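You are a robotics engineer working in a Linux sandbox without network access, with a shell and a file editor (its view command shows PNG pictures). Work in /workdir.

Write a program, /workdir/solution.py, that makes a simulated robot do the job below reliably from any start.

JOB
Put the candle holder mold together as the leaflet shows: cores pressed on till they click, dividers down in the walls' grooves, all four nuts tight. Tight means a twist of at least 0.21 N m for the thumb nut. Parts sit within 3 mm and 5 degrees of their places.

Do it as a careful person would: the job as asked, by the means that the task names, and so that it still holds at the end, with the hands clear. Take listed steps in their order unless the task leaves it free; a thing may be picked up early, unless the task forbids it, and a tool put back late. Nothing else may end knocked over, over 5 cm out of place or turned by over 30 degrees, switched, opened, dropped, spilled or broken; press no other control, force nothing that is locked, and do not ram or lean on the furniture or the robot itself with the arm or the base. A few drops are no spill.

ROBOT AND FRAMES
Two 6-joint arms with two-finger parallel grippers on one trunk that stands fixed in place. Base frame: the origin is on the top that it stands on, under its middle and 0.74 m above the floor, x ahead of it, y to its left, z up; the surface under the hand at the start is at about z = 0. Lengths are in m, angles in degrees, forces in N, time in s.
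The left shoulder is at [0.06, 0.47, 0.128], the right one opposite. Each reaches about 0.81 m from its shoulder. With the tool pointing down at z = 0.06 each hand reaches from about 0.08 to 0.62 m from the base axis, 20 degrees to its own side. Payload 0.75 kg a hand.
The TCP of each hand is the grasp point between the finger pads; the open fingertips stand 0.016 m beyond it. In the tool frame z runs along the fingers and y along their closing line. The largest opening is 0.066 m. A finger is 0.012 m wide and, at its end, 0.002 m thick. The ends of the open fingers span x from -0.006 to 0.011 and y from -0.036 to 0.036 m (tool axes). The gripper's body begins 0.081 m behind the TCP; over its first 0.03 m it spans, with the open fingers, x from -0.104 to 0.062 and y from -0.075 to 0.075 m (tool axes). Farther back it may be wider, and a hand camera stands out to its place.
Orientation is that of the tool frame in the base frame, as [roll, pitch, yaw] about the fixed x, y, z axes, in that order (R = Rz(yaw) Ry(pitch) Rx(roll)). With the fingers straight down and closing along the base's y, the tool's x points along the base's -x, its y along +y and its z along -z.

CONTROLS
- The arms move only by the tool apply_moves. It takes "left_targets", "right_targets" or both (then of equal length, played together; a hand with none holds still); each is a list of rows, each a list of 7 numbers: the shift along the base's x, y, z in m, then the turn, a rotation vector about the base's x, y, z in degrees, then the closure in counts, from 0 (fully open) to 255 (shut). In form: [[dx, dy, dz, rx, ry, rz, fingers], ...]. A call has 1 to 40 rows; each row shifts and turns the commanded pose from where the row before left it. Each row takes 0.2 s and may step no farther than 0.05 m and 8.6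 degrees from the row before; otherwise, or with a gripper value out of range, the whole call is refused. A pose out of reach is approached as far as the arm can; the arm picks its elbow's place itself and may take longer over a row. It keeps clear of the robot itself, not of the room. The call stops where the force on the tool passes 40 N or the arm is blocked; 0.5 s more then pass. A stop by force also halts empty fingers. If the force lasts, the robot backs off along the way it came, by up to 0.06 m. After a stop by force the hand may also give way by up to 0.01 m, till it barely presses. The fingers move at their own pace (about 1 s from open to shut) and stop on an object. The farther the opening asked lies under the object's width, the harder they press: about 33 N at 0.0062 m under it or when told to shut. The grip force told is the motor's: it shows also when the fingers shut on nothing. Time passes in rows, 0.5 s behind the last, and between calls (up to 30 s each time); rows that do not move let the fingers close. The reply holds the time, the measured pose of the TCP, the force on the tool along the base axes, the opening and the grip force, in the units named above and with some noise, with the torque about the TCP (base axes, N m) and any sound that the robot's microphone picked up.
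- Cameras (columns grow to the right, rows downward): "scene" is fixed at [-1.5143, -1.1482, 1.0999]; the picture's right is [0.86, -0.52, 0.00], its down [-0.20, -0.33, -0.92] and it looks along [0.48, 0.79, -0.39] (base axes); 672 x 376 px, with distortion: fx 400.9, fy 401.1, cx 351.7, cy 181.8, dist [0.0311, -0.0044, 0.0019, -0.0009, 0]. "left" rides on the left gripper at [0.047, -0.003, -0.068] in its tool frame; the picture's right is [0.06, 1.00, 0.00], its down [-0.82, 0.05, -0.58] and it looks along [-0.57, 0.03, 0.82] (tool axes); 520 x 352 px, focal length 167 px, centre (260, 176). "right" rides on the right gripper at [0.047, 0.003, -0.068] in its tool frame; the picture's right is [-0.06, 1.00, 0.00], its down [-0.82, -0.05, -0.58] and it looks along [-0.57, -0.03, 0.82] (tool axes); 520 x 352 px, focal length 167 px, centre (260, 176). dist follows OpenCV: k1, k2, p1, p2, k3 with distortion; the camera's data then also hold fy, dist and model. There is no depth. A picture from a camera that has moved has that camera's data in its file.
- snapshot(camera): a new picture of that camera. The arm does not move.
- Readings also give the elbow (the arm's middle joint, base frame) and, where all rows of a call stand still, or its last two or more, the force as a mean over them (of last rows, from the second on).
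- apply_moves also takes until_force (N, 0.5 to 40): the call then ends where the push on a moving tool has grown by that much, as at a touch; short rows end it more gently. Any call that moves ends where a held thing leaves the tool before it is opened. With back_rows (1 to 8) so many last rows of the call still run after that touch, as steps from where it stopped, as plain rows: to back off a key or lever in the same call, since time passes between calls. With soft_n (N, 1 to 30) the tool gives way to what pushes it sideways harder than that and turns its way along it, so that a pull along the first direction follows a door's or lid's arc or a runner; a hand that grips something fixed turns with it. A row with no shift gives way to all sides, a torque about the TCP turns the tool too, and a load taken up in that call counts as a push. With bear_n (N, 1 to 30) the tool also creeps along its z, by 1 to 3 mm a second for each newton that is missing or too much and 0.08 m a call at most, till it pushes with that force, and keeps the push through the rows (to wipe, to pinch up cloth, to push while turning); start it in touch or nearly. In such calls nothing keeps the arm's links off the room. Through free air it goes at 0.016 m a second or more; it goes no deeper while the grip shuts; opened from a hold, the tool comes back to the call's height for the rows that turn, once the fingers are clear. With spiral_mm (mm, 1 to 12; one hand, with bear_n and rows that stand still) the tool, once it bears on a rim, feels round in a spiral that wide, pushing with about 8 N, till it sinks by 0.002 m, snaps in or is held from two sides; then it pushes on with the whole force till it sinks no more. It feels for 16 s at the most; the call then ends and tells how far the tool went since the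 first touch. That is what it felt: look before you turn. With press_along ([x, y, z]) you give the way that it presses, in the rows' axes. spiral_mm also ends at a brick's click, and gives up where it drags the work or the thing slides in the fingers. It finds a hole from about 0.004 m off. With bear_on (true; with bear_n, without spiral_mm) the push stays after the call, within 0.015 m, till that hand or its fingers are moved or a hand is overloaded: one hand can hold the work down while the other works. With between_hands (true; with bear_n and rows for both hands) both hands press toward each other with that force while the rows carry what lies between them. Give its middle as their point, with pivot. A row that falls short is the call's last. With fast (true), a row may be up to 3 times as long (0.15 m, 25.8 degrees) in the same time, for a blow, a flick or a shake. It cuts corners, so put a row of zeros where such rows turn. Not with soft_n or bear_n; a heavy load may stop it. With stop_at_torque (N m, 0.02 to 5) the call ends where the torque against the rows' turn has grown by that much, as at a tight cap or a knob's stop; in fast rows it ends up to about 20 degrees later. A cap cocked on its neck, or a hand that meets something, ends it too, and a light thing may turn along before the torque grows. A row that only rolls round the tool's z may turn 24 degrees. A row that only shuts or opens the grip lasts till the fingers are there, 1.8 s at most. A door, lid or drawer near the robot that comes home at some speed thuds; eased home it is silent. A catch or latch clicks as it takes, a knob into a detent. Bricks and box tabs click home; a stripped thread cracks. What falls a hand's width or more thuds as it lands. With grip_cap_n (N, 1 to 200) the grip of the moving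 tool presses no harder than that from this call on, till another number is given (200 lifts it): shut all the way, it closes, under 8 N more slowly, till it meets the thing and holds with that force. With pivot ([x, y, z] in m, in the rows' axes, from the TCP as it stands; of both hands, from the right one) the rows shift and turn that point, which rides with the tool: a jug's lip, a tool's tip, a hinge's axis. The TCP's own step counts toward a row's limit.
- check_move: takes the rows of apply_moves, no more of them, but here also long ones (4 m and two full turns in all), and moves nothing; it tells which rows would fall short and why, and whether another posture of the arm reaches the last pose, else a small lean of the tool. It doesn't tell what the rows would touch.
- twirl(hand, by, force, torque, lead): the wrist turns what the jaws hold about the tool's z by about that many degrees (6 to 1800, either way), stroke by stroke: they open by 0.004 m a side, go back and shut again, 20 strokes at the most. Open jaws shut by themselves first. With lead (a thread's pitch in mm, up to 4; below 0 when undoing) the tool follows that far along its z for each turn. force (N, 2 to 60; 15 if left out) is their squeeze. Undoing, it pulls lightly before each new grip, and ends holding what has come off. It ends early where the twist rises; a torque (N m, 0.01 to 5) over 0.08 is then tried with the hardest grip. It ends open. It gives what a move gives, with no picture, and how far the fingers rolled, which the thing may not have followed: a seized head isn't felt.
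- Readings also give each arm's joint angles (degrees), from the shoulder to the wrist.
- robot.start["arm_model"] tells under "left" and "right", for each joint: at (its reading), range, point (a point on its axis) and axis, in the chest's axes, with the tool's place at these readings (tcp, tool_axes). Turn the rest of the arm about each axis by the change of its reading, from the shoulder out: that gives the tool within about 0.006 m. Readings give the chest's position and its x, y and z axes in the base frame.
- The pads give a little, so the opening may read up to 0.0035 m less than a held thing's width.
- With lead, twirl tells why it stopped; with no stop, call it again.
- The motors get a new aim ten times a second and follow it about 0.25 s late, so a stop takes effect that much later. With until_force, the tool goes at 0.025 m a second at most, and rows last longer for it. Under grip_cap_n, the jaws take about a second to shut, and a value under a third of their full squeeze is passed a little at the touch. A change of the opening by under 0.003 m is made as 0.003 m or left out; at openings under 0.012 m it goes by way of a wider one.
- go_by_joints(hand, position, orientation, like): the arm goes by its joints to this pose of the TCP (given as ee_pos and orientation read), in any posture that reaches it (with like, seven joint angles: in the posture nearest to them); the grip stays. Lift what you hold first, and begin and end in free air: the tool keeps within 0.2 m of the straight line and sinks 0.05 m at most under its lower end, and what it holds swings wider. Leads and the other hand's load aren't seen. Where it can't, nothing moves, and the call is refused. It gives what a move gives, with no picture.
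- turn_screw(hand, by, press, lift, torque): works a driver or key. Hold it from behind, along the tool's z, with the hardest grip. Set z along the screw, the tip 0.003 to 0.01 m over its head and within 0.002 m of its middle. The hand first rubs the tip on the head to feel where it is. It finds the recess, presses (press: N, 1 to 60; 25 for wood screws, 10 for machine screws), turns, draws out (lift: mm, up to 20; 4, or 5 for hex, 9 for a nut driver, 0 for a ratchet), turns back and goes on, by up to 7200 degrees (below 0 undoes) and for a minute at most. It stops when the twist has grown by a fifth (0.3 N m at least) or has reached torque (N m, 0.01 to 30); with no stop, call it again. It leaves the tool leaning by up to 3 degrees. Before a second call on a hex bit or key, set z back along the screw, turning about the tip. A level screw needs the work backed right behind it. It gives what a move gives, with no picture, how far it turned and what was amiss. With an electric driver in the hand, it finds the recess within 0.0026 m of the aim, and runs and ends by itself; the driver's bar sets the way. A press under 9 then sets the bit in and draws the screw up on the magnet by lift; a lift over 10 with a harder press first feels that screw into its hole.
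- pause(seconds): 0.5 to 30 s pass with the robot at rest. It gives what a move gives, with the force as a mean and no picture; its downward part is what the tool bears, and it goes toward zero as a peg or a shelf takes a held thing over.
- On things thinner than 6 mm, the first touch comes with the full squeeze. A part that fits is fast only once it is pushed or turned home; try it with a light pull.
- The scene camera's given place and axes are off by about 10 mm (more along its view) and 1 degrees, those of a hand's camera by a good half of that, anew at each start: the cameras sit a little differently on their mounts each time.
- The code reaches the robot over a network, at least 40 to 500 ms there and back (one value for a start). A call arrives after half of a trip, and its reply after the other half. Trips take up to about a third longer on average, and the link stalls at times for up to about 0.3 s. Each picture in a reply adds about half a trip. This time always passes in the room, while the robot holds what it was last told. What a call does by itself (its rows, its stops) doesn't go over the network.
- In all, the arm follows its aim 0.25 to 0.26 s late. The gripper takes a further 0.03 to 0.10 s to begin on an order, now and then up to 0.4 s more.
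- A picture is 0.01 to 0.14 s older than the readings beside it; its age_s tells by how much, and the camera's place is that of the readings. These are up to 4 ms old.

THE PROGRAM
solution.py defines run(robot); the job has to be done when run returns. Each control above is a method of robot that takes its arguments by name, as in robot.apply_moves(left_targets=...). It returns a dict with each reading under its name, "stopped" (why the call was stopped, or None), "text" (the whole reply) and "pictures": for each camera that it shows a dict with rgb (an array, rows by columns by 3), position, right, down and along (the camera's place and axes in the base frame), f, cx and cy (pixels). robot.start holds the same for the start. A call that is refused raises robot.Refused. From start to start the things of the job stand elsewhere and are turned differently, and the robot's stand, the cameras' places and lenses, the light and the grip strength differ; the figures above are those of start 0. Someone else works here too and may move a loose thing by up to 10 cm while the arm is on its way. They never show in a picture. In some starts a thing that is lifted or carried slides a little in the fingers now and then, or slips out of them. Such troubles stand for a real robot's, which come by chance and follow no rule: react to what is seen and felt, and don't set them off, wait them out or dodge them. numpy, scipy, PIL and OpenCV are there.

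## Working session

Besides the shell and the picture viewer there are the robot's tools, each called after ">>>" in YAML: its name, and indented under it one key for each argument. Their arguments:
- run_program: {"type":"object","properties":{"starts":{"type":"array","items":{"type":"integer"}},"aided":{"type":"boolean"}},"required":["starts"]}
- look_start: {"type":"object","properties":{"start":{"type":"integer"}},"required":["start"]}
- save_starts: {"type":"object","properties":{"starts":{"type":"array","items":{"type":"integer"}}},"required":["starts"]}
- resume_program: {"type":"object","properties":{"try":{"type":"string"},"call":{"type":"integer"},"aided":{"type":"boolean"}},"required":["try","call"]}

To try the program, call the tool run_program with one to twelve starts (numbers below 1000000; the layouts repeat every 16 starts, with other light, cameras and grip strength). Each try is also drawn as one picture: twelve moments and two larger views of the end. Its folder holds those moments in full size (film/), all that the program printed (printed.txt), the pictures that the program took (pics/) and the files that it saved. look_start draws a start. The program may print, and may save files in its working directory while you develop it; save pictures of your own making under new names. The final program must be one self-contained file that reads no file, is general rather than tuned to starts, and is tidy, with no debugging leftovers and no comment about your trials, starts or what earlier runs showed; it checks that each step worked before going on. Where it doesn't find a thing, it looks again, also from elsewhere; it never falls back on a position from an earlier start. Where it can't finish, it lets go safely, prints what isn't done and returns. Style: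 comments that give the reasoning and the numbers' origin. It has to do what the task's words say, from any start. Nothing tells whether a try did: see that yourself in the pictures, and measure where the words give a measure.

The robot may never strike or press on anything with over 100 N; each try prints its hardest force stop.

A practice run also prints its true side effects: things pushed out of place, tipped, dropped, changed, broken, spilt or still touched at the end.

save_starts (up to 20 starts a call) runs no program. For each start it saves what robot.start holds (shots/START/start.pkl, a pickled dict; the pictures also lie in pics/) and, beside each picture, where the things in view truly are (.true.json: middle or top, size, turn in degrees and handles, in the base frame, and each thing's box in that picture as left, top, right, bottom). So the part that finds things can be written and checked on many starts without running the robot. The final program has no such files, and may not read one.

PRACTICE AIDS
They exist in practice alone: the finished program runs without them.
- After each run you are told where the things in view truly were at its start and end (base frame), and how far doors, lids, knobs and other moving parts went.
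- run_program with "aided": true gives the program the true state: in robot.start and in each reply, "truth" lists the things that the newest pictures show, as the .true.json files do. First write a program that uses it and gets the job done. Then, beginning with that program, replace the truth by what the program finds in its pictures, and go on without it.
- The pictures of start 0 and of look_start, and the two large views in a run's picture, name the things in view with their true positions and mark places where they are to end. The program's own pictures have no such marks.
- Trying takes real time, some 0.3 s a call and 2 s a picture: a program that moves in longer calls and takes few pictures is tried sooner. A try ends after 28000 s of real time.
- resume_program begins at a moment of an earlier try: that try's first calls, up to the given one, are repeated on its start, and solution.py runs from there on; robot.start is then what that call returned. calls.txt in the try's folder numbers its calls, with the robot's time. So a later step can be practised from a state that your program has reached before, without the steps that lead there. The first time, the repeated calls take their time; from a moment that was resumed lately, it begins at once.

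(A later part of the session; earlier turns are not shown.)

```bash
cd /workdir && time (python3 tools/t_cam.py dark,bright,blur,noise,pale,vivid,green,magenta 020_start34 021_start60 020_start55 > tmp/o1.txt & python3 tools/t_cam.py dark,bright,blur,noise,pale,vivid,green,magenta 020_start43 020_start53 021_start63 > tmp/o2.txt; wait); sort tmp/o1.txt tmp/o2.txt | cut -c1-130 | sed 's/ off.*//'
```

```text
Still running in the background as job /tmp/bash_jobs.1000/61f004944889 (pid 8140).
```

```bash
cd /workdir && sort tmp/o1.txt tmp/o2.txt | sed 's/ off.*//' | head -80; cat /tmp/bash_jobs.1000/61f004944889/stderr | tail; wc -l src/*.py final.py
```

```text
blur 020_start34 max err 10 miss [] leaflet 1
blur 020_start43 max err 8 miss [] leaflet 1
blur 020_start53 max err 4 miss [] leaflet 1
blur 020_start55 max err 5 miss [] leaflet 1
blur 021_start60 max err 4 miss [] leaflet 1
blur 021_start63 max err 3 miss [] leaflet 1
bright 020_start34 max err 10 miss [] leaflet 1
bright 020_start43 max err 8 miss [] leaflet 1
bright 020_start53 max err 4 miss ['wall', 'wall', 'divider'] leaflet 1
bright 020_start55 max err 5 miss ['wall', 'wall'] leaflet 1
bright 021_start60 max err 4 miss ['divider', 'divider', 'divider', 'divider', 'nut'] leaflet 1
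bright 021_start63 max err 3 miss [] leaflet 1
dark 020_start34 max err 10 miss [] leaflet 1
dark 020_start43 max err 7 miss [] leaflet 1
dark 020_start53 max err 3 miss [] leaflet 1
dark 020_start55 max err 5 miss [] leaflet 1
dark 021_start60 max err 4 miss [] leaflet 1
dark 021_start63 max err 3 miss [] leaflet 1
green 020_start34 max err 10 miss [] leaflet 1
green 020_start43 max err 7 miss [] leaflet 1
green 020_start53 max err 4 miss [] leaflet 1
green 020_start55 max err 5 miss [] leaflet 1
green 021_start60 max err 4 miss [] leaflet 1
green 021_start63 max err 3 miss [] leaflet 1
magenta 020_start34 max err 10 miss [] leaflet 1
magenta 020_start43 max err 8 miss [] leaflet 1
magenta 020_start53 max err 4 miss ['divider'] leaflet 1
magenta 020_start55 max err 5 miss [] leaflet 1
magenta 021_start60 max err 4 miss ['divider', 'divider'] leaflet 1
magenta 021_start63 max err 3 miss [] leaflet 1
noise 020_start34 max err 10 miss [] leaflet 1
noise 020_start43 max err 7 miss [] leaflet 1
noise 020_start53 max err 3 miss [] leaflet 1
noise 020_start55 max err 5 miss [] leaflet 1
noise 021_start60 max err 4 miss [] leaflet 1
noise 021_start63 max err 3 miss [] leaflet 1
pale 020_start34 max err 10 miss ['divider', 'divider', 'divider', 'divider'] leaflet 0
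pale 020_start43 max err 7 miss ['wall', 'wall', 'divider', 'divider', 'divider', 'divider'] leaflet 0
pale 020_start53 max err 3 miss ['divider', 'divider', 'divider', 'divider'] leaflet 0
pale 020_start55 max err 5 miss ['divider', 'divider', 'divider', 'divider'] leaflet 1
pale 021_start60 max err 4 miss ['divider', 'divider', 'divider', 'divider', 'nut'] leaflet 0
pale 021_start63 max err 3 miss ['divider', 'divider', 'divider', 'divider'] leaflet 0
vivid 020_start34 max err 10 miss [] leaflet 1
vivid 020_start43 max err 7 miss [] leaflet 1
vivid 020_start53 max err 4 miss [] leaflet 1
vivid 020_start55 max err 5 miss [] leaflet 1
vivid 021_start60 max err 4 miss [] leaflet 1
vivid 021_start63 max err 3 miss [] leaflet 1

real	20m38.218s
user	39m14.143s
sys	0m31.422s
   148 src/a_geometry.py
   203 src/b_parts.py
   390 src/c_vision.py
   165 src/d_arm.py
   113 src/e_survey.py
   148 src/f_plan.py
   159 src/g_bench.py
   523 src/h_job.py
  1815 final.py
  3664 total
```

```bash
cd /workdir && cat src/a_geometry.py src/b_parts.py
```

```text
"""Assemble the candle holder mold: three cores, two walls, four dividers, four nuts.

The arms read their own pose several degrees wrong, so the program first calibrates
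joint offsets and hand cameras against the plate and the parts.  Every grasp and every
fit is then aimed by fitting the parts' edges in a fresh picture, and is checked by
sight and by feel before the next one begins.  Lengths are in m, angles in radians.
"""
import contextlib
import copy
import math
import random

import cv2
import numpy as np

DEG = math.pi / 180
UP = np.array([0.0, 0.0, 1.0])
TOOL_DOWN = np.diag([-1.0, 1.0, -1.0])


class Trouble(Exception):
    """A step went wrong; the caller looks again and tries anew."""


# --------------------------------------------------------------------------- poses

def turn(vector):
    return cv2.Rodrigues(np.asarray(vector, float))[0]


def turn_vector(rotation):
    return cv2.Rodrigues(np.ascontiguousarray(rotation))[0].ravel()


def frame(rotation=np.eye(3), position=(0, 0, 0)):
    pose = np.eye(4)
    pose[:3, :3], pose[:3, 3] = rotation, position
    return pose


def upright(x, y, z=0.0, yaw=0.0):
    return frame(turn(yaw * UP), (x, y, z))


def raised(pose, height):
    return upright(0, 0, height) @ pose


def inverse(pose):
    return frame(pose[:3, :3].T, -pose[:3, :3].T @ pose[:3, 3])


def carry(pose, points):
    return np.asarray(points) @ pose[:3, :3].T + pose[:3, 3]


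def nudge(pose, step):
    """The pose shifted by step[:3] and turned by step[3:], both in its own axes."""
    return pose @ frame(turn(step[3:]), step[:3])


def step_between(start, end):
    change = inverse(start) @ end
    return np.r_[change[:3, 3], turn_vector(change[:3, :3])]


def adjoint(pose):
    """Maps a small step in the pose's own axes to the same motion in its parent's."""
    rotation, matrix = pose[:3, :3], np.zeros((6, 6))
    matrix[:3, :3] = matrix[3:, 3:] = rotation
    matrix[:3, 3:] = np.cross(pose[:3, 3], rotation.T).T
    return matrix


def spread(shift, lift, tilt, yaw):
    """Covariance of a pose from its standard deviations."""
    return np.diag(np.square([shift, shift, lift, tilt, tilt, yaw]))


def yaw_of(pose):
    return math.atan2(pose[1, 0], pose[0, 0])


def tilt_of(pose):
    return math.acos(min(1.0, abs(pose[2, 2])))


def wrap(angle):
    return (angle + math.pi) % (2 * math.pi) - math.pi


def gap(a, b):
    """Level distance between two poses."""
    return math.hypot(*(a[:2, 3] - b[:2, 3]))


def lattice(*spans):
    """Points at most 0.03 apart that fill a box."""
    axes = [np.linspace(low, high, math.ceil((high - low) / 0.03) + 1) for low, high in spans]
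    return np.stack(np.meshgrid(*axes), -1).reshape(-1, 3)


# ---------------------------------------------------------------------- kinematics

# Link lengths and joint ranges as robot.start["arm_model"] gives them.
UPPER_ARM = np.array([0.0596, 0.0, 0.3])
FOREARM, HAND = 0.3, 0.1997
JOINT_LOW = np.array([-175, -104, 2, -175, -105, -175]) * DEG
JOINT_HIGH = np.array([175, 70, 178, 175, 126, 175]) * DEG


class Chain:
    """Kinematics of one arm; the two differ only in the sense of their z joints."""

    def __init__(self, side):
        self.sense = 1 if side == "right" else -1
        self.shoulder = np.array([0.06, -0.47 * self.sense, 0.128])

    def forward(self, joints):
        """The tool's pose, and each joint's motion as a small step about the base."""
        roll, pitch = self.sense * UP, np.array([0.0, 1.0, 0.0])
        links = ((roll, 0 * UP), (pitch, UPPER_ARM), (pitch, FOREARM * UP),
                 (roll, 0 * UP), (pitch, 0 * UP), (roll, HAND * UP))
        point, rotation, points, axes = self.shoulder, np.eye(3), [], []
        for (axis, link), angle in zip(links, joints):
            points.append(point)
            axes.append(rotation @ axis)
            rotation = rotation @ turn(axis * angle)
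            point = point + rotation @ link
        return frame(rotation, point), np.c_[np.cross(points, axes), axes].T

    def wrist(self, pose):
        return pose[:3, 3] - HAND * pose[:3, 2] - self.shoulder

    def joints_for(self, pose):
        """Elbow-up joint angles for a tool pose (the stretched arm if it is too far)."""
        wrist = self.wrist(pose)
        azimuth, out = math.atan2(wrist[1], wrist[0]), math.hypot(wrist[0], wrist[1])
        upper, crook = math.hypot(*UPPER_ARM), math.atan2(UPPER_ARM[0], UPPER_ARM[2])
        cosine = (wrist @ wrist - upper ** 2 - FOREARM ** 2) / (2 * upper * FOREARM)
        bend = math.acos(max(-1.0, min(1.0, cosine)))
        lift = math.atan2(out, wrist[2]) - math.atan2(FOREARM * math.sin(bend),
                                                      upper + FOREARM * math.cos(bend))
        rest = (turn(azimuth * UP) @ turn([0, lift + bend, 0])).T @ pose[:3, :3]
        return np.array([self.sense * azimuth, lift - crook, bend + crook,
                         self.sense * math.atan2(rest[1, 2], rest[0, 2]),
                         math.acos(max(-1.0, min(1.0, rest[2, 2]))),
                         self.sense * math.atan2(rest[2, 1], -rest[2, 0])])


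# --------------------------------------------------------------------------- parts

# Sizes measured from hand camera pictures.  A part's frame lies in the middle of its
# underside with x along its length; a wall's grooves face its +y.
SIZE = {"plate": (0.290, 0.124, 0.0155), "core": (0.040, 0.040, 0.018),
        "wall": (0.280, 0.022, 0.040), "divider": (0.071, 0.006, 0.040),
        "nut": (0.028, 0.028, 0.014)}
COUNT = {"plate": 1, "core": 3, "wall": 2, "divider": 4, "nut": 4}
ROUND = ("core", "nut")
PLATE_TOP = 0.0165   # its rim, which SIZE gives, is chamfered
PIN_X, PIN_RADIUS, PIN_TOP = (-0.069, 0.0, 0.069), 0.0028, 0.0248
STUD_X, STUD_Y, STUD_RADIUS, STUD_TOP = 0.124, 0.0425, 0.004, 0.075
GROOVE_X, GROOVE_WIDTH, GROOVE_DEPTH = (-0.1035, -0.0345, 0.0345, 0.1035), 0.0075, 0.005
WALL_HOLE, NUT_HOLE = 0.0044, 0.004   # radii
CORE_CHAMFER = 0.002
RACK_FLOOR = 0.006
WALL_TOP = PLATE_TOP + SIZE["wall"][2]
# The parts' places on the plate, in the leaflet's order.  The walls' grooves face inward.
SEATS = {"core": [upright(x, 0, PLATE_TOP) for x in PIN_X],
         "wall": [upright(0, -STUD_Y, PLATE_TOP), upright(0, STUD_Y, PLATE_TOP, math.pi)],
         "divider": [upright(x, 0, PLATE_TOP, math.pi / 2) for x in GROOVE_X],
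         "nut": [upright(i * STUD_X, j * STUD_Y, WALL_TOP) for i in (-1, 1) for j in (-1, 1)]}

# Colour weights whose sum falls from a part to whatever lies around it, scaled so that
# a fall of 1 per pixel is the faintest that still counts as an edge.  A fourth number of 1
# marks a crease between two faces, of which the hand's shadow can make either the darker.
CONTRAST = {"plate": np.array([-1, -1, -1, 0]) / 30, "pin": np.array([1, 1, 1, 0]) / 24,
            "finger": np.array([-1, -1, -1, 0]) / 18, "core": np.array([1, -2, 1, 0]) / 16,
            "nut": np.array([1, 0, -1, 0]) / 10, "wall": np.array([0, 0.3, 0.7, 0]) / 8,
            "divider": np.array([-1, 0, 1, 0]) / 12, "nut foot": np.array([0.3, 0, -1, 0]) / 8,
            "nut hole": np.array([1, 0.5, -1, 0]) / 12, "crease": np.array([1, 1, 1, 18]) / 18,
            "blue crease": np.array([-1, 0, 1, 9]) / 9}


def line(start, end, outward, count, contrast):
    """Samples of a straight edge: rows of point, tangent, outward way, colour weights."""
    start, along = np.array(start, float), np.subtract(end, start)
    points = start + (np.arange(count)[:, None] + 0.5) / count * along
    rest = np.r_[along / np.linalg.norm(along), outward, CONTRAST[contrast]]
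    return np.c_[points, np.tile(rest, (count, 1))]


def ring(centre, radius, count, contrast, hole=False):
    angles = np.arange(count) * 2 * math.pi / count
    radial = np.c_[np.cos(angles), np.sin(angles), np.zeros(count)]
    return np.c_[centre + radius * radial, np.cross(UP, radial), -radial if hole else radial,
                 np.tile(CONTRAST[contrast], (count, 1))]


def facing(edges, eye):
    """Which edges border a side face that is turned toward the eye."""
    return np.sum((eye - edges[:, :3]) * edges[:, 6:9], axis=1) > 0


def box_rim(size, z, counts, contrast):
    x, y = size[0] / 2, size[1] / 2
    return np.concatenate(
        [line((-x, s * y, z), (x, s * y, z), (0, s, 0), counts[0], contrast) for s in (-1, 1)]
        + [line((s * x, -y, z), (s * x, y, z), (s, 0, 0), counts[1], contrast) for s in (-1, 1)])


def outline(top, foot, eye):
    """A prism's outline: the top rim on the far side, the foot rim on the near side."""
    return np.r_[top[~facing(top, eye)], foot[facing(foot, eye)]]


def plate_edges(eye):
    rims = [box_rim(SIZE["plate"], z, (48, 20), "plate") for z in (SIZE["plate"][2], 0)]
    pins = [ring((x, 0, PIN_TOP), PIN_RADIUS, 8, "pin") for x in PIN_X]
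    return np.concatenate([outline(*rims, eye)] + pins)


def core_edges(eye):
    radius, height = SIZE["core"][0] / 2, SIZE["core"][2]
    top = ring((0, 0, height), radius - CORE_CHAMFER, 48, "core")
    shoulder = ring((0, 0, height - CORE_CHAMFER), radius, 48, "core")
    near = facing(shoulder, eye)
    chamfer_seen = np.sum((eye - top[:, :3]) * (top[:, 6:9] + UP), axis=1) > 0
    shoulder[near, 9:] = CONTRAST["crease"]
    foot = ring((0, 0, 0), radius, 24, "core")
    return np.r_[top[~chamfer_seen], shoulder[chamfer_seen], foot[facing(foot, eye)]]


def nut_edges(eye):
    radius, height = SIZE["nut"][0] / 2, SIZE["nut"][2]
    top, foot = ring((0, 0, height), radius, 32, "nut"), ring((0, 0, 0), radius, 16, "nut foot")
    top[facing(top, eye), 9:] = CONTRAST["crease"]
    hole = ring((0, 0, height), NUT_HOLE, 16, "nut hole", hole=True)
    return np.r_[top, foot[facing(foot, eye)], hole]


def wall_edges(_eye):
    """The top face only: it is the brightest thing around, and shows holes and grooves."""
    side, height, half = SIZE["wall"][1] / 2, SIZE["wall"][2], GROOVE_WIDTH / 2
    rim = box_rim(SIZE["wall"], height, (56, 5), "wall")
    cut = (rim[:, 1] > side - 1e-6) & (np.abs(rim[:, :1] - GROOVE_X).min(axis=1) < half + 0.001)
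    edges = [rim[~cut]]
    edges += [ring((s * STUD_X, 0, height), WALL_HOLE, 12, "wall", hole=True) for s in (-1, 1)]
    floor = side - GROOVE_DEPTH
    for x in GROOVE_X:
        edges.append(line((x - half / 2, floor, height), (x + half / 2, floor, height),
                          (0, 1, 0), 2, "wall"))
        edges += [line((x + s * half, floor + 0.001, height), (x + s * half, side - 0.0005, height),
                       (-s, 0, 0), 3, "wall") for s in (-1, 1)]
    return np.concatenate(edges)


def divider_edges(eye, foot=False):
    """The outline, by default without the lower half, which the rack or the walls hide.

    An end face is seen at a glancing angle, and looks grey rather than blue."""
    x, y, height = SIZE["divider"][0] / 2, SIZE["divider"][1] / 2, SIZE["divider"][2]
    rim = box_rim(SIZE["divider"], height, (20, 8), "divider")
    rim[facing(rim, eye), 9:] = CONTRAST["blue crease"]
    edges = [rim]
    for sx in (-1, 1):
        end_seen = sx * eye[0] > x
        for sy in (-1, 1):
            if end_seen != (sy * eye[1] > y):
                edges.append(line((sx * x, sy * y, height), (sx * x, sy * y, 0 if foot else height / 2),
                                  *(((0, sy, 0), 4, "crease") if end_seen else ((sx, 0, 0), 6, "divider"))))
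        if foot and sx * eye[0] > x + 0.004:
            edges.append(line((sx * x, 0.0006 - y, 0), (sx * x, y - 0.0006, 0), (sx, 0, 0), 6, "crease"))
    return np.concatenate(edges)


EDGES = {"plate": plate_edges, "core": core_edges, "nut": nut_edges, "wall": wall_edges,
         "divider": divider_edges}


class Part:
    """A part on the table.  The plate has the fitted parts as riders, each with its seat.

    A wall or divider may be `lying` on its side; its frame then has y toward its former top."""

    def __init__(self, kind, pose, lying=False):
        self.kind, self.pose, self.lying = kind, pose, lying
        self.size = np.array(SIZE[kind])[[0, 2, 1] if lying else [0, 1, 2]]
        self.floor = pose[2, 3]   # the height of what it stands on; None if it lies as it fell
        self.seat, self.riders, self.tight = np.eye(4), [], False

    def put(self, pose):
        self.pose = pose
        for rider in self.riders:
            rider.pose = pose @ rider.seat

    def level_pose(self):
        return upright(*self.pose[:2, 3], self.floor, yaw_of(self.pose))

    def edges(self, eye):
        if self.lying and self.kind == "wall":
            return box_rim(self.size, self.size[2], (56, 9), "wall")
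        if self.lying:
            return outline(*(box_rim(self.size, z, (20, 12), "divider") for z in (self.size[2], 0)), eye)
        if self.kind == "divider" and self.pose[2, 3] > 2 * PLATE_TOP:
            return divider_edges(eye, foot=True)
        return EDGES[self.kind](eye)

    def middle(self):
        return carry(self.pose, self.size * UP / 2)

    def points(self):
        x, y, z = self.size
        return lattice((-x / 2, x / 2), (-y / 2, y / 2), (0, z))

    def solids(self):
        """What the part fills: the pose of the middle, the half sizes, and whether it is round."""
        solids = [(self.pose @ upright(0, 0, self.size[2] / 2), self.size / 2, self.kind in ROUND)]
        if self.kind == "plate":
            half = np.array([STUD_RADIUS, STUD_RADIUS, STUD_TOP / 2])
            solids += [(self.pose @ upright(i * STUD_X, j * STUD_Y, STUD_TOP / 2), half, True)
                       for i in (-1, 1) for j in (-1, 1)]
        return solids


def solids_of(parts, *but):
    return [solid for part in parts if part not in but for solid in part.solids()]


# The fingers in the tool frame, measured from the hand cameras' own pictures.
FULL_OPENING, TIP_Z, TIP_X = 0.066, 0.016, (-0.00114, 0.00843)


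def finger_edges(opening):
    edges = []
    for s in (-1, 1):
        inner, outer = np.array([TIP_X[0], s * opening / 2, TIP_Z]), np.array(
            [TIP_X[1], s * (opening / 2 + 0.00235), TIP_Z])
        up_inner, up_outer = np.array([-0.366, s * 0.103, -1]), np.array([0.204, s * 0.429, -1])
        edges += [line(inner + 0.003 * up_inner, inner + 0.05 * up_inner, (0, -s, 0), 24, "finger"),
                  line(outer + 0.003 * up_outer, outer + 0.028 * up_outer, (0, s, 0), 14, "finger"),
                  line(inner + [0.002, 0, 0], inner + [0.007, 0, 0], (0, -s, 0), 5, "finger")]
    return np.concatenate(edges)


def finger_outline(opening, s):
    """A polygon that covers one finger as the hand's camera sees it."""
    corners = np.array([(-0.0232, 0.006, -0.044), (-0.0012, 0, 0.016), (0.0084, 0, 0.016),
                        (0.0084, 0.0024, 0.016), (0.0175, 0.0196, -0.024), (0.0175, 0.2, -0.024),
                        (-0.02, 0.2, -0.07), (-0.03, 0.008, -0.07)])
    return (corners + [0, opening / 2, 0]) * [1, s, 1]
```

```bash
cd /workdir && cat src/c_vision.py
```

```text
# -------------------------------------------------------------------------- vision

TABLE_COLOUR = np.array([170.0, 150.0, 116.0])   # pictures are balanced to this paper colour
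EDGE_NOISE = 0.4                                  # px
EDGE_SWELL = 0.25                                 # px
EDGE_BIAS = 0.18                                  # px; blur spreads light toward the dark side


class View:
    """One hand camera picture with the pose that the robot reported for it."""

    def __init__(self, arm, picture, opening):
        self.arm, self.opening, self.raw = arm, opening, picture["rgb"]
        self.focal = picture["f"]
        self.centre = np.array([picture["cx"], picture["cy"]]) - 0.5   # pixels count from their middle
        axes = np.array([picture["right"], picture["down"], picture["along"]]).T
        self.reported = frame(turn(turn_vector(axes)), picture["position"])
        self.update()

    def update(self):
        """Work out the true poses and the fingers' mask from the arm's present calibration."""
        arm = self.arm
        self.joints = arm.joints_for(arm.reading_behind(self.reported))
        self.tool, self.motions = arm.forward(self.joints + arm.offsets)
        self.camera = self.tool @ arm.mount
        mask = np.zeros(self.raw.shape[:2], np.uint8)
        for s in (-1, 1):
            corners = self.project(carry(inverse(arm.mount), finger_outline(self.opening, s)))
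            cv2.fillPoly(mask, [np.round(corners).astype(np.int32)], 1)
        self.fingers = cv2.dilate(mask, np.ones((2 * arm.mask_margin + 1,) * 2, np.uint8))

    def colours(self, pixels):
        """Balanced colours at an array of fractional pixel positions."""
        pixels = np.float32(pixels).reshape(len(pixels), -1, 2)
        values = cv2.remap(np.float32(self.raw), pixels, None, cv2.INTER_LINEAR,
                           borderMode=cv2.BORDER_REPLICATE)
        return values * self.arm.balance

    def project(self, points):
        return points[:, :2] / np.maximum(points[:, 2:], 1e-3) * self.focal + self.centre

    def shows(self, pixels, behind_fingers=False):
        height, width = self.fingers.shape
        column, row = np.moveaxis(np.round(np.clip(pixels, -1, 1e4)).astype(int), -1, 0)
        inside = (column >= 1) & (column < width - 1) & (row >= 1) & (row < height - 1)
        if behind_fingers:
            return inside
        return inside & (self.fingers[row * inside, column * inside] == 0)

    def hidden(self, points, solids):
        """Which points (camera axes) lie behind one of the solids, grown by 1 mm."""
        hidden = np.zeros(len(points), bool)
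        for pose, half, _ in solids:
            local = inverse(pose) @ self.camera
            rays = points @ local[:3, :3].T + 1e-12
            ends = (np.array([-1, 1])[:, None, None] * (half + 0.001) - local[:3, 3]) / rays
            enter, leave = ends.min(axis=0).max(axis=1), ends.max(axis=0).min(axis=1)
            hidden |= (enter < leave) & (enter < 0.985) & (leave > 0)
        return hidden


class Sighting:
    """Where a model's edges truly run in a view, sought across each edge within `reach` px."""

    def __init__(self, view, edges, local, reach, solids=(), on_fingers=False):
        self.view = view
        points = carry(local, edges[:, :3])
        pixels = view.project(points)
        tangent, outward = (view.project(points + 1e-4 * edges[:, i:i + 3] @ local[:3, :3].T) - pixels
                            for i in (3, 6))
        normals = tangent[:, ::-1] * [1, -1] / (np.linalg.norm(tangent, axis=1)[:, None] + 1e-12)
        normals *= np.sign(np.sum(normals * outward, axis=1))[:, None]
        seen = (points[:, 2] > 0.02) & view.shows(pixels, on_fingers) & ~view.hidden(points, solids)
        self.expected = int(seen.sum())
        edges, pixels, normals = edges[seen], pixels[seen], normals[seen]
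        found, offsets = self.search(edges[:, 9:], pixels, normals, reach, on_fingers)
        self.points, self.normals = edges[found, :3], normals[found]
        self.pixels = (pixels + offsets[:, None] * normals)[found]

    def search(self, contrast, pixels, normals, reach, on_fingers):
        if not len(pixels):
            return np.zeros(0, bool), np.zeros(0)
        steps = np.arange(-reach - 1.5, reach + 1.6, 0.5)
        path = pixels[:, None] + steps[:, None] * normals[:, None]
        colours = self.view.colours(path)
        profile = np.sum(colours * contrast[:, None, :3], axis=2)
        clear = self.view.shows(path, on_fingers)
        fall = (profile[:, :-4] - profile[:, 4:]) / 2 * (clear[:, :-4] & clear[:, 4:])
        fall = np.where(contrast[:, 3:] > 0, np.abs(fall), fall)
        steps, rows = steps[2:-2], np.arange(len(pixels))
        # The strongest peak wins, with a mild preference for one near the expected place.
        peaks = (fall[:, 1:-1] >= fall[:, :-2]) & (fall[:, 1:-1] > fall[:, 2:])
        best = 1 + np.argmax(peaks * fall[:, 1:-1] / (1 + (steps[1:-1] / reach) ** 2), axis=1)
        before, top, after = (fall[rows, best + i] for i in (-1, 0, 1))
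        found = peaks[rows, best - 1] & (top > 1) & (before > 0) & (after > 0)
        offsets = steps[best] + 0.25 * (before - after) / np.minimum(before - 2 * top + after, -1e-6)
        inner, outer = (colours[rows, best + i].mean(axis=1) + 1 for i in (0, 4))
        return found, offsets - EDGE_BIAS * np.tanh(2 * np.log(inner / outer))

    def misses(self, local):
        """Distances (px) from the model's edges to those found, and their slopes for a step of it."""
        points, normals = carry(local, self.points), self.normals
        depth = np.maximum(points[:, 2:], 1e-3)
        misses = np.sum((self.view.project(points) - self.pixels) * normals, axis=1)
        slope = np.c_[normals, -np.sum(normals * points[:, :2], axis=1)[:, None] / depth]
        slope = slope * self.view.focal / depth @ local[:3, :3]
        return misses, np.c_[slope, np.cross(self.points, slope)]


def edge_weights(misses, scale):
    return 1 / (scale * (1 + (misses / (2 * scale)) ** 2)) ** 2


def sight(view, part, pose, reach, around=(), member=None):
    """The edges of a part at this pose, or of one of its riders, in the part's own frame."""
    local = inverse(view.camera) @ pose
    seat = member.seat if member in part.riders else np.eye(4)
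    edges = (member or part).edges(inverse(local @ seat)[:3, 3])
    edges[:, :9] = (edges[:, :9].reshape(-1, 3) @ seat[:3, :3].T).reshape(-1, 9)
    edges[:, :3] += seat[:3, 3]
    return Sighting(view, edges, local, reach, solids_of(around, member or part))


class Fit:
    """The pose of a part that best explains its edges in some views, given a first guess.

    The parts `around` may hide it; `members` are those of it and its riders that count."""

    def __init__(self, part, views, guess, covariance, reaches, around=(), members=None):
        prior, pose = np.linalg.inv(covariance), guess
        for reach in reaches:
            sightings = [sight(view, part, pose, reach, around, member)
                         for view in views for member in members or [part]]
            swells = np.zeros(len(sightings))
            for round_ in range(1, 6):
                scale = max(EDGE_NOISE, reach / round_ ** 2)
                information, pull, self.matched = prior.copy(), prior @ step_between(guess, pose), 0
                for i, sighting in enumerate(sightings):
                    misses, slopes = sighting.misses(inverse(sighting.view.camera) @ pose)
                    weights = edge_weights(misses - swells[i], scale)
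                    # Blur swells or shrinks a whole outline a little, which must not pass for nearness.
                    blend = weights / (weights.sum() + EDGE_SWELL ** -2)
                    swells[i] = blend @ misses
                    information += (slopes.T * weights) @ (slopes - blend @ slopes)
                    pull += (slopes.T * weights) @ (misses - swells[i])
                    self.matched += int(np.sum(np.abs(misses - swells[i]) < 0.9))
                pose = nudge(pose, -np.linalg.solve(information, pull))
        self.pose, self.covariance = pose, np.linalg.inv(information)
        self.expected = sum(sighting.expected for sighting in sightings)
        self.share = self.matched / max(self.expected, 1)

    def good(self, least=14, share=0.6):
        return self.matched >= least and self.share >= share


def camera_doubt(view, pose, shift, angle):
    """What doubt about the camera's pose means for the pose of a thing that it sees."""
    lever = adjoint(inverse(pose) @ view.camera)
    return lever @ spread(shift, shift, angle, angle) @ lever.T


def colour_mask(view, kind):
    """Pixels with a kind's colour; the limits lie between the parts' and the paint spots'."""
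    colours = cv2.blur(view.raw, (2, 2)) * view.arm.balance + 1
    clipped = view.raw > 248   # such a channel is taken to be as bright as the brightest
    red, green, blue = np.moveaxis(np.where(clipped, colours.max(axis=2, keepdims=True), colours), -1, 0)
    grey = (blue > 0.86 * red) & (blue < 1.35 * red) & (np.abs(red + blue - 2 * green) < 0.2 * green)
    if kind in ROUND:
        red = np.where(clipped[..., 0], 1.25 * red, red)   # their lit tops overexpose
    if kind == "core":
        return (red > 1.55 * green) & (blue > 1.05 * green) & (red > 60)
    if kind == "nut":
        return (red > 1.3 * green) & (blue < 0.63 * green) & (red > 80)
    if kind == "divider":
        return (red < 0.8 * green) & (blue > 1.25 * green) & (blue > 60)
    if kind == "wall":
        return grey & (green > 185)
    if kind == "plate":
        return (blue > 0.86 * red) & (red < 1.3 * green) & (blue < 1.4 * green) & (green < 105)
    return grey


def colour_evidence(views, kind, known=()):
    """For each view an image: 1 where a kind's colour shows on none of the known parts, -1 where
    another colour does, and 0 where the fingers or those parts may hide it."""
    images = {}
    for view in views:
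        image = images[view] = np.float32(np.where(colour_mask(view, kind), 1, -1))
        for part in known:
            points = carry(inverse(view.camera) @ part.pose, part.points())
            if part.kind != "plate" and points[:, 2].max() > 0.02:
                hull = cv2.convexHull(np.int32(view.project(points[points[:, 2] > 0.02])))
                cover = cv2.fillConvexPoly(np.zeros_like(view.fingers), hull, 1)
                cover = cv2.dilate(cover, np.ones((5, 5), np.uint8)) > 0
                image[cover] = np.maximum(image[cover], 0) * (part.kind != kind)
        image[view.fingers > 0] = 0
    return images


# The map of the table: all that either arm can reach, in 2 mm cells (rows along x).
CELL, MAP_CORNER, MAP_SHAPE = 0.002, np.array([-0.06, -0.66]), (400, 660)
CELLS = np.moveaxis(np.indices(MAP_SHAPE), 0, -1).reshape(-1, 2) * CELL + MAP_CORNER


def from_above(images, height, doubt=1.0):
    """The images' evidence (-1..1, 0 where unseen) for each cell of the map at this height.

    Only what truly lies at that height falls on the same cell in every view, so a view
    that speaks against a cell counts `doubt` times as much as one that speaks for it."""
    points = np.c_[CELLS, np.full(len(CELLS), height)]
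    votes, weights = np.zeros(len(CELLS)), np.zeros(len(CELLS))
    for view, image in images.items():
        local = carry(inverse(view.camera), points)
        pixels, distance = view.project(local), np.linalg.norm(local, axis=1)
        steep = (view.camera[2, 3] - height) / distance
        seen = (local[:, 2] > 0.02) & (steep > 0.35) & view.shows(pixels)
        column, row = np.round(pixels[seen]).astype(int).T
        vote = steep[seen] / distance[seen] * image[row, column]
        votes[seen] += np.minimum(vote, doubt * vote)
        weights[seen] += np.abs(vote)
    return np.float32(np.clip(votes / (weights + 1e-9), -1, 1).reshape(MAP_SHAPE))


def stencil(size, yaw, round_):
    """Weights that score 1 where evidence fills a part's top and is absent just around it."""
    band = 0.008
    radius = int(math.hypot(size[0] / 2 + band, size[1] / 2 + band) / CELL) + 1
    x, y = np.mgrid[-radius:radius + 1, -radius:radius + 1] * CELL
    along, across = x * math.cos(yaw) + y * math.sin(yaw), y * math.cos(yaw) - x * math.sin(yaw)
    outside = (np.hypot(x, y) - size[0] / 2 if round_ else
               np.maximum(np.abs(along) - size[0] / 2, np.abs(across) - size[1] / 2))
    inner, around = outside <= 0, (outside > 0.001) & (outside <= band)
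    return np.float32(inner / inner.sum() - around / around.sum()) / 2


def best_matches(evidence, size, round_, count, least=0.3):
    """The places where a top face of this size fits the evidence best: (score, pose on the table)."""
    yaws = [0.0] if round_ else np.arange(0, 180, 3) * DEG
    score, best_yaw = np.full(MAP_SHAPE, -1, np.float32), np.zeros(MAP_SHAPE)
    for yaw in yaws:
        layer = cv2.filter2D(evidence, -1, stencil(size, yaw, round_), borderType=cv2.BORDER_CONSTANT)
        best_yaw[layer > score] = yaw
        score = np.maximum(score, layer)
    matches = []
    while len(matches) < count and score.max() > least:
        cell = np.unravel_index(np.argmax(score), MAP_SHAPE)
        matches.append((score[cell], upright(*np.array(cell) * CELL + MAP_CORNER, 0, best_yaw[cell])))
        blot = (cell[::-1], (max(size[1], 0.03) * 1.6 / CELL, size[0] * 1.6 / CELL), -best_yaw[cell] / DEG)
        cv2.ellipse(score, tuple(np.float64(item).tolist() for item in blot), -1, -1)
    return matches


def darkness(part, views, places):
    """How much darker a part's top is at these places than 0.01 m to either side along it (0..1)."""
    shares, weights = [0.0], [1e-9]
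    for view in views:
        for x, y in places:
            spots = [(x + dx, y, part.size[2]) for dx in (0, -0.01, 0.01)]
            local = carry(inverse(view.camera) @ part.pose, spots)
            pixels = view.project(local)
            if view.shows(pixels).all() and local[0, 2] > 0.02:
                light = view.colours(pixels).mean(axis=(1, 2)) + 1
                shares.append(1 - light[0] / light[1:].mean())
                weights.append(np.linalg.norm(local[0]) ** -2)
    return np.average(shares, weights=weights)


def face_grooves(wall, views):
    """Turn a standing wall's frame so that +y is the side whose top edge has the dark notches."""
    inset = SIZE["wall"][1] / 2 - GROOVE_DEPTH / 2
    front, back = (darkness(wall, views, [(x, s * inset) for x in GROOVE_X]) for s in (1, -1))
    if front < back:
        wall.pose = wall.pose @ upright(0, 0, 0, math.pi)


def face_top(part, views, before):
    """Turn a lying part's frame so that +y is where its top went when it toppled from `before`."""
    way = part.middle() - before.middle()
    if before.lying:
        way = before.pose[:3, 1]
    elif part.kind == "wall":
        grooves_up = darkness(part, views, [(x, 0) for x in GROOVE_X]) > 0.08
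        way = before.pose[:3, 1] * (-1 if grooves_up else 1)
    if part.pose[:2, 1] @ way[:2] < 0:
        part.pose = part.pose @ upright(0, 0, 0, math.pi)


def detect(kind, views, around=(), floor=0.0):
    """All parts of a kind that stand upright on `floor` in these views, the surest first."""
    evidence = from_above(colour_evidence(views, kind), floor + SIZE[kind][2], 3)
    found = []
    for _, place in best_matches(evidence, SIZE[kind], kind in ROUND, COUNT[kind] + 3):
        part = Part(kind, raised(place, floor))
        covariance = spread(0.01, 0.002, 0.2 * DEG, 3 * DEG)
        fit = Fit(part, views, part.pose, covariance, (5, 3, 2), around)
        if fit.good(share=0.55) and all(gap(fit.pose, other.pose) > 0.015 for _, other in found):
            part.pose = fit.pose
            if kind == "wall":
                face_grooves(part, views)
            found.append((fit.share, part))
    return [part for _, part in sorted(found, key=lambda item: -item[0])]


def detect_fallen(before, views, around):
    """Find a lost part however it fell: on other things, tilted or on its side.  None if unseen."""
    kind, guesses = before.kind, []
    images = colour_evidence(views, kind, around)
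    for top in np.arange(0.008, 0.085, 0.012):
        evidence = from_above(images, top, 2)
        for lying in (False,) if kind in ROUND else (False, True):
            part = Part(kind, np.eye(4), lying)
            if top > part.size[2] - 0.007:
                # It is likelier to lie near where it was lost than to be a far patch of its colour.
                guesses += [(score - gap(pose, before.pose), part, raised(pose, top))
                            for score, pose in best_matches(evidence, part.size, kind in ROUND, 4, 0.2)]
    best, most = None, 0
    for _, guess, top in sorted(guesses, key=lambda guess: -guess[0])[:8]:
        for roll in np.array([0, -30, 30] if guess.lying else [0]) * DEG:
            pose = top @ frame(turn([roll, 0, 0])) @ upright(0, 0, -guess.size[2])
            part = Part(kind, pose, guess.lying)
            fit = Fit(part, views, pose, spread(0.01, 0.01, 10 * DEG, 5 * DEG), (8, 5, 3, 2), around)
            log('   fallen?', kind, part.lying, round(_, 2), top[:3, 3] * 1e3, round(roll / DEG), '->', fit.pose[:3, 3] * 1e3, round(tilt_of(fit.pose) / DEG), fit.matched, round(fit.share, 2)) if VERBOSE else 0  # DEV
            part.pose, part.floor = fit.pose, None
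            if (fit.good(40, 0.65) and fit.matched * fit.share ** 2 > most
                    and all(np.linalg.norm(part.middle() - other.middle()) > 0.012
                            for other in around if other.kind == kind)):
                best, most = part, fit.matched * fit.share ** 2
    if best and best.lying:
        face_top(best, views, before)
    elif best and kind == "wall":
        face_grooves(best, views)
    return best


VERBOSE = False  # DEV
# --------------------------------------------------------------------- calibration

# Expected sizes of the joints' offsets, and of a camera's shift and turn on its mount.
OFFSET_SPREAD = np.array([1.0, 0.4, 0.4, 2.5, 2.5, 2.5]) * DEG
MOUNT_SPREAD = np.r_[[0.006] * 3, [0.7 * DEG] * 3]


def adjust(arms, sightings, parts, reach):
    """Least squares over both arms' joint offsets and camera mounts and the parts' places.

    `sightings` pairs each Sighting with its part, or with None for the hand's own fingers."""
    level = [0, 1, 5]   # a standing part can only shift in x and y and turn about z
    first = {thing: 12 * i for i, thing in enumerate(arms)}
    first.update({part: 12 * len(arms) + 3 * i for i, part in enumerate(parts)})
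    spreads = np.r_[np.tile(np.r_[OFFSET_SPREAD, MOUNT_SPREAD], len(arms)),
                    np.tile([0.02, 0.02, 0.2], len(parts))]
    for round_ in range(1, 6):
        state = np.concatenate([np.r_[arm.offsets, step_between(arm.nominal_mount, arm.mount)]
                                for arm in arms] + [np.zeros(3 * len(parts))])
        information, pull = np.diag(spreads ** -2.0), state / spreads ** 2
        for sighting, part in sightings:
            view, arm = sighting.view, sighting.view.arm
            tool, motions = arm.forward(view.joints + arm.offsets)
            local = inverse(tool @ arm.mount) @ part.pose if part else inverse(arm.mount)
            misses, slopes = sighting.misses(local)
            columns = np.zeros((len(misses), len(spreads)))
            columns[:, first[arm] + 6:first[arm] + 12] = -slopes @ adjoint(inverse(local))
            if part:
                columns[:, first[arm]:first[arm] + 6] = -slopes @ adjoint(inverse(part.pose)) @ motions
                columns[:, first[part]:first[part] + 3] = slopes[:, level]
            weighted = columns.T * edge_weights(misses, max(EDGE_NOISE, reach / round_ ** 2))
            information += weighted @ columns
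            pull += weighted @ misses
        change = -np.linalg.solve(information, pull)
        for arm in arms:
            arm.offsets = arm.offsets + change[first[arm]:first[arm] + 6]
            arm.mount = nudge(arm.mount, change[first[arm] + 6:first[arm] + 12])
        for part in parts:
            part.pose = part.pose @ upright(*np.insert(change[first[part]:first[part] + 3], 2, 0))


def finger_sightings(views, reach):
    return [(Sighting(view, finger_edges(view.opening), inverse(view.arm.mount), reach, on_fingers=True),
             None) for view in views]


def refine_calibration(arms, views, parts, reaches):
    for reach in reaches:
        sightings = finger_sightings(views, reach) + [
            (sight(view, part, part.pose, reach, parts), part) for view in views for part in parts]
        adjust(arms, sightings, parts, reach)
        for view in views:
            view.update()
```

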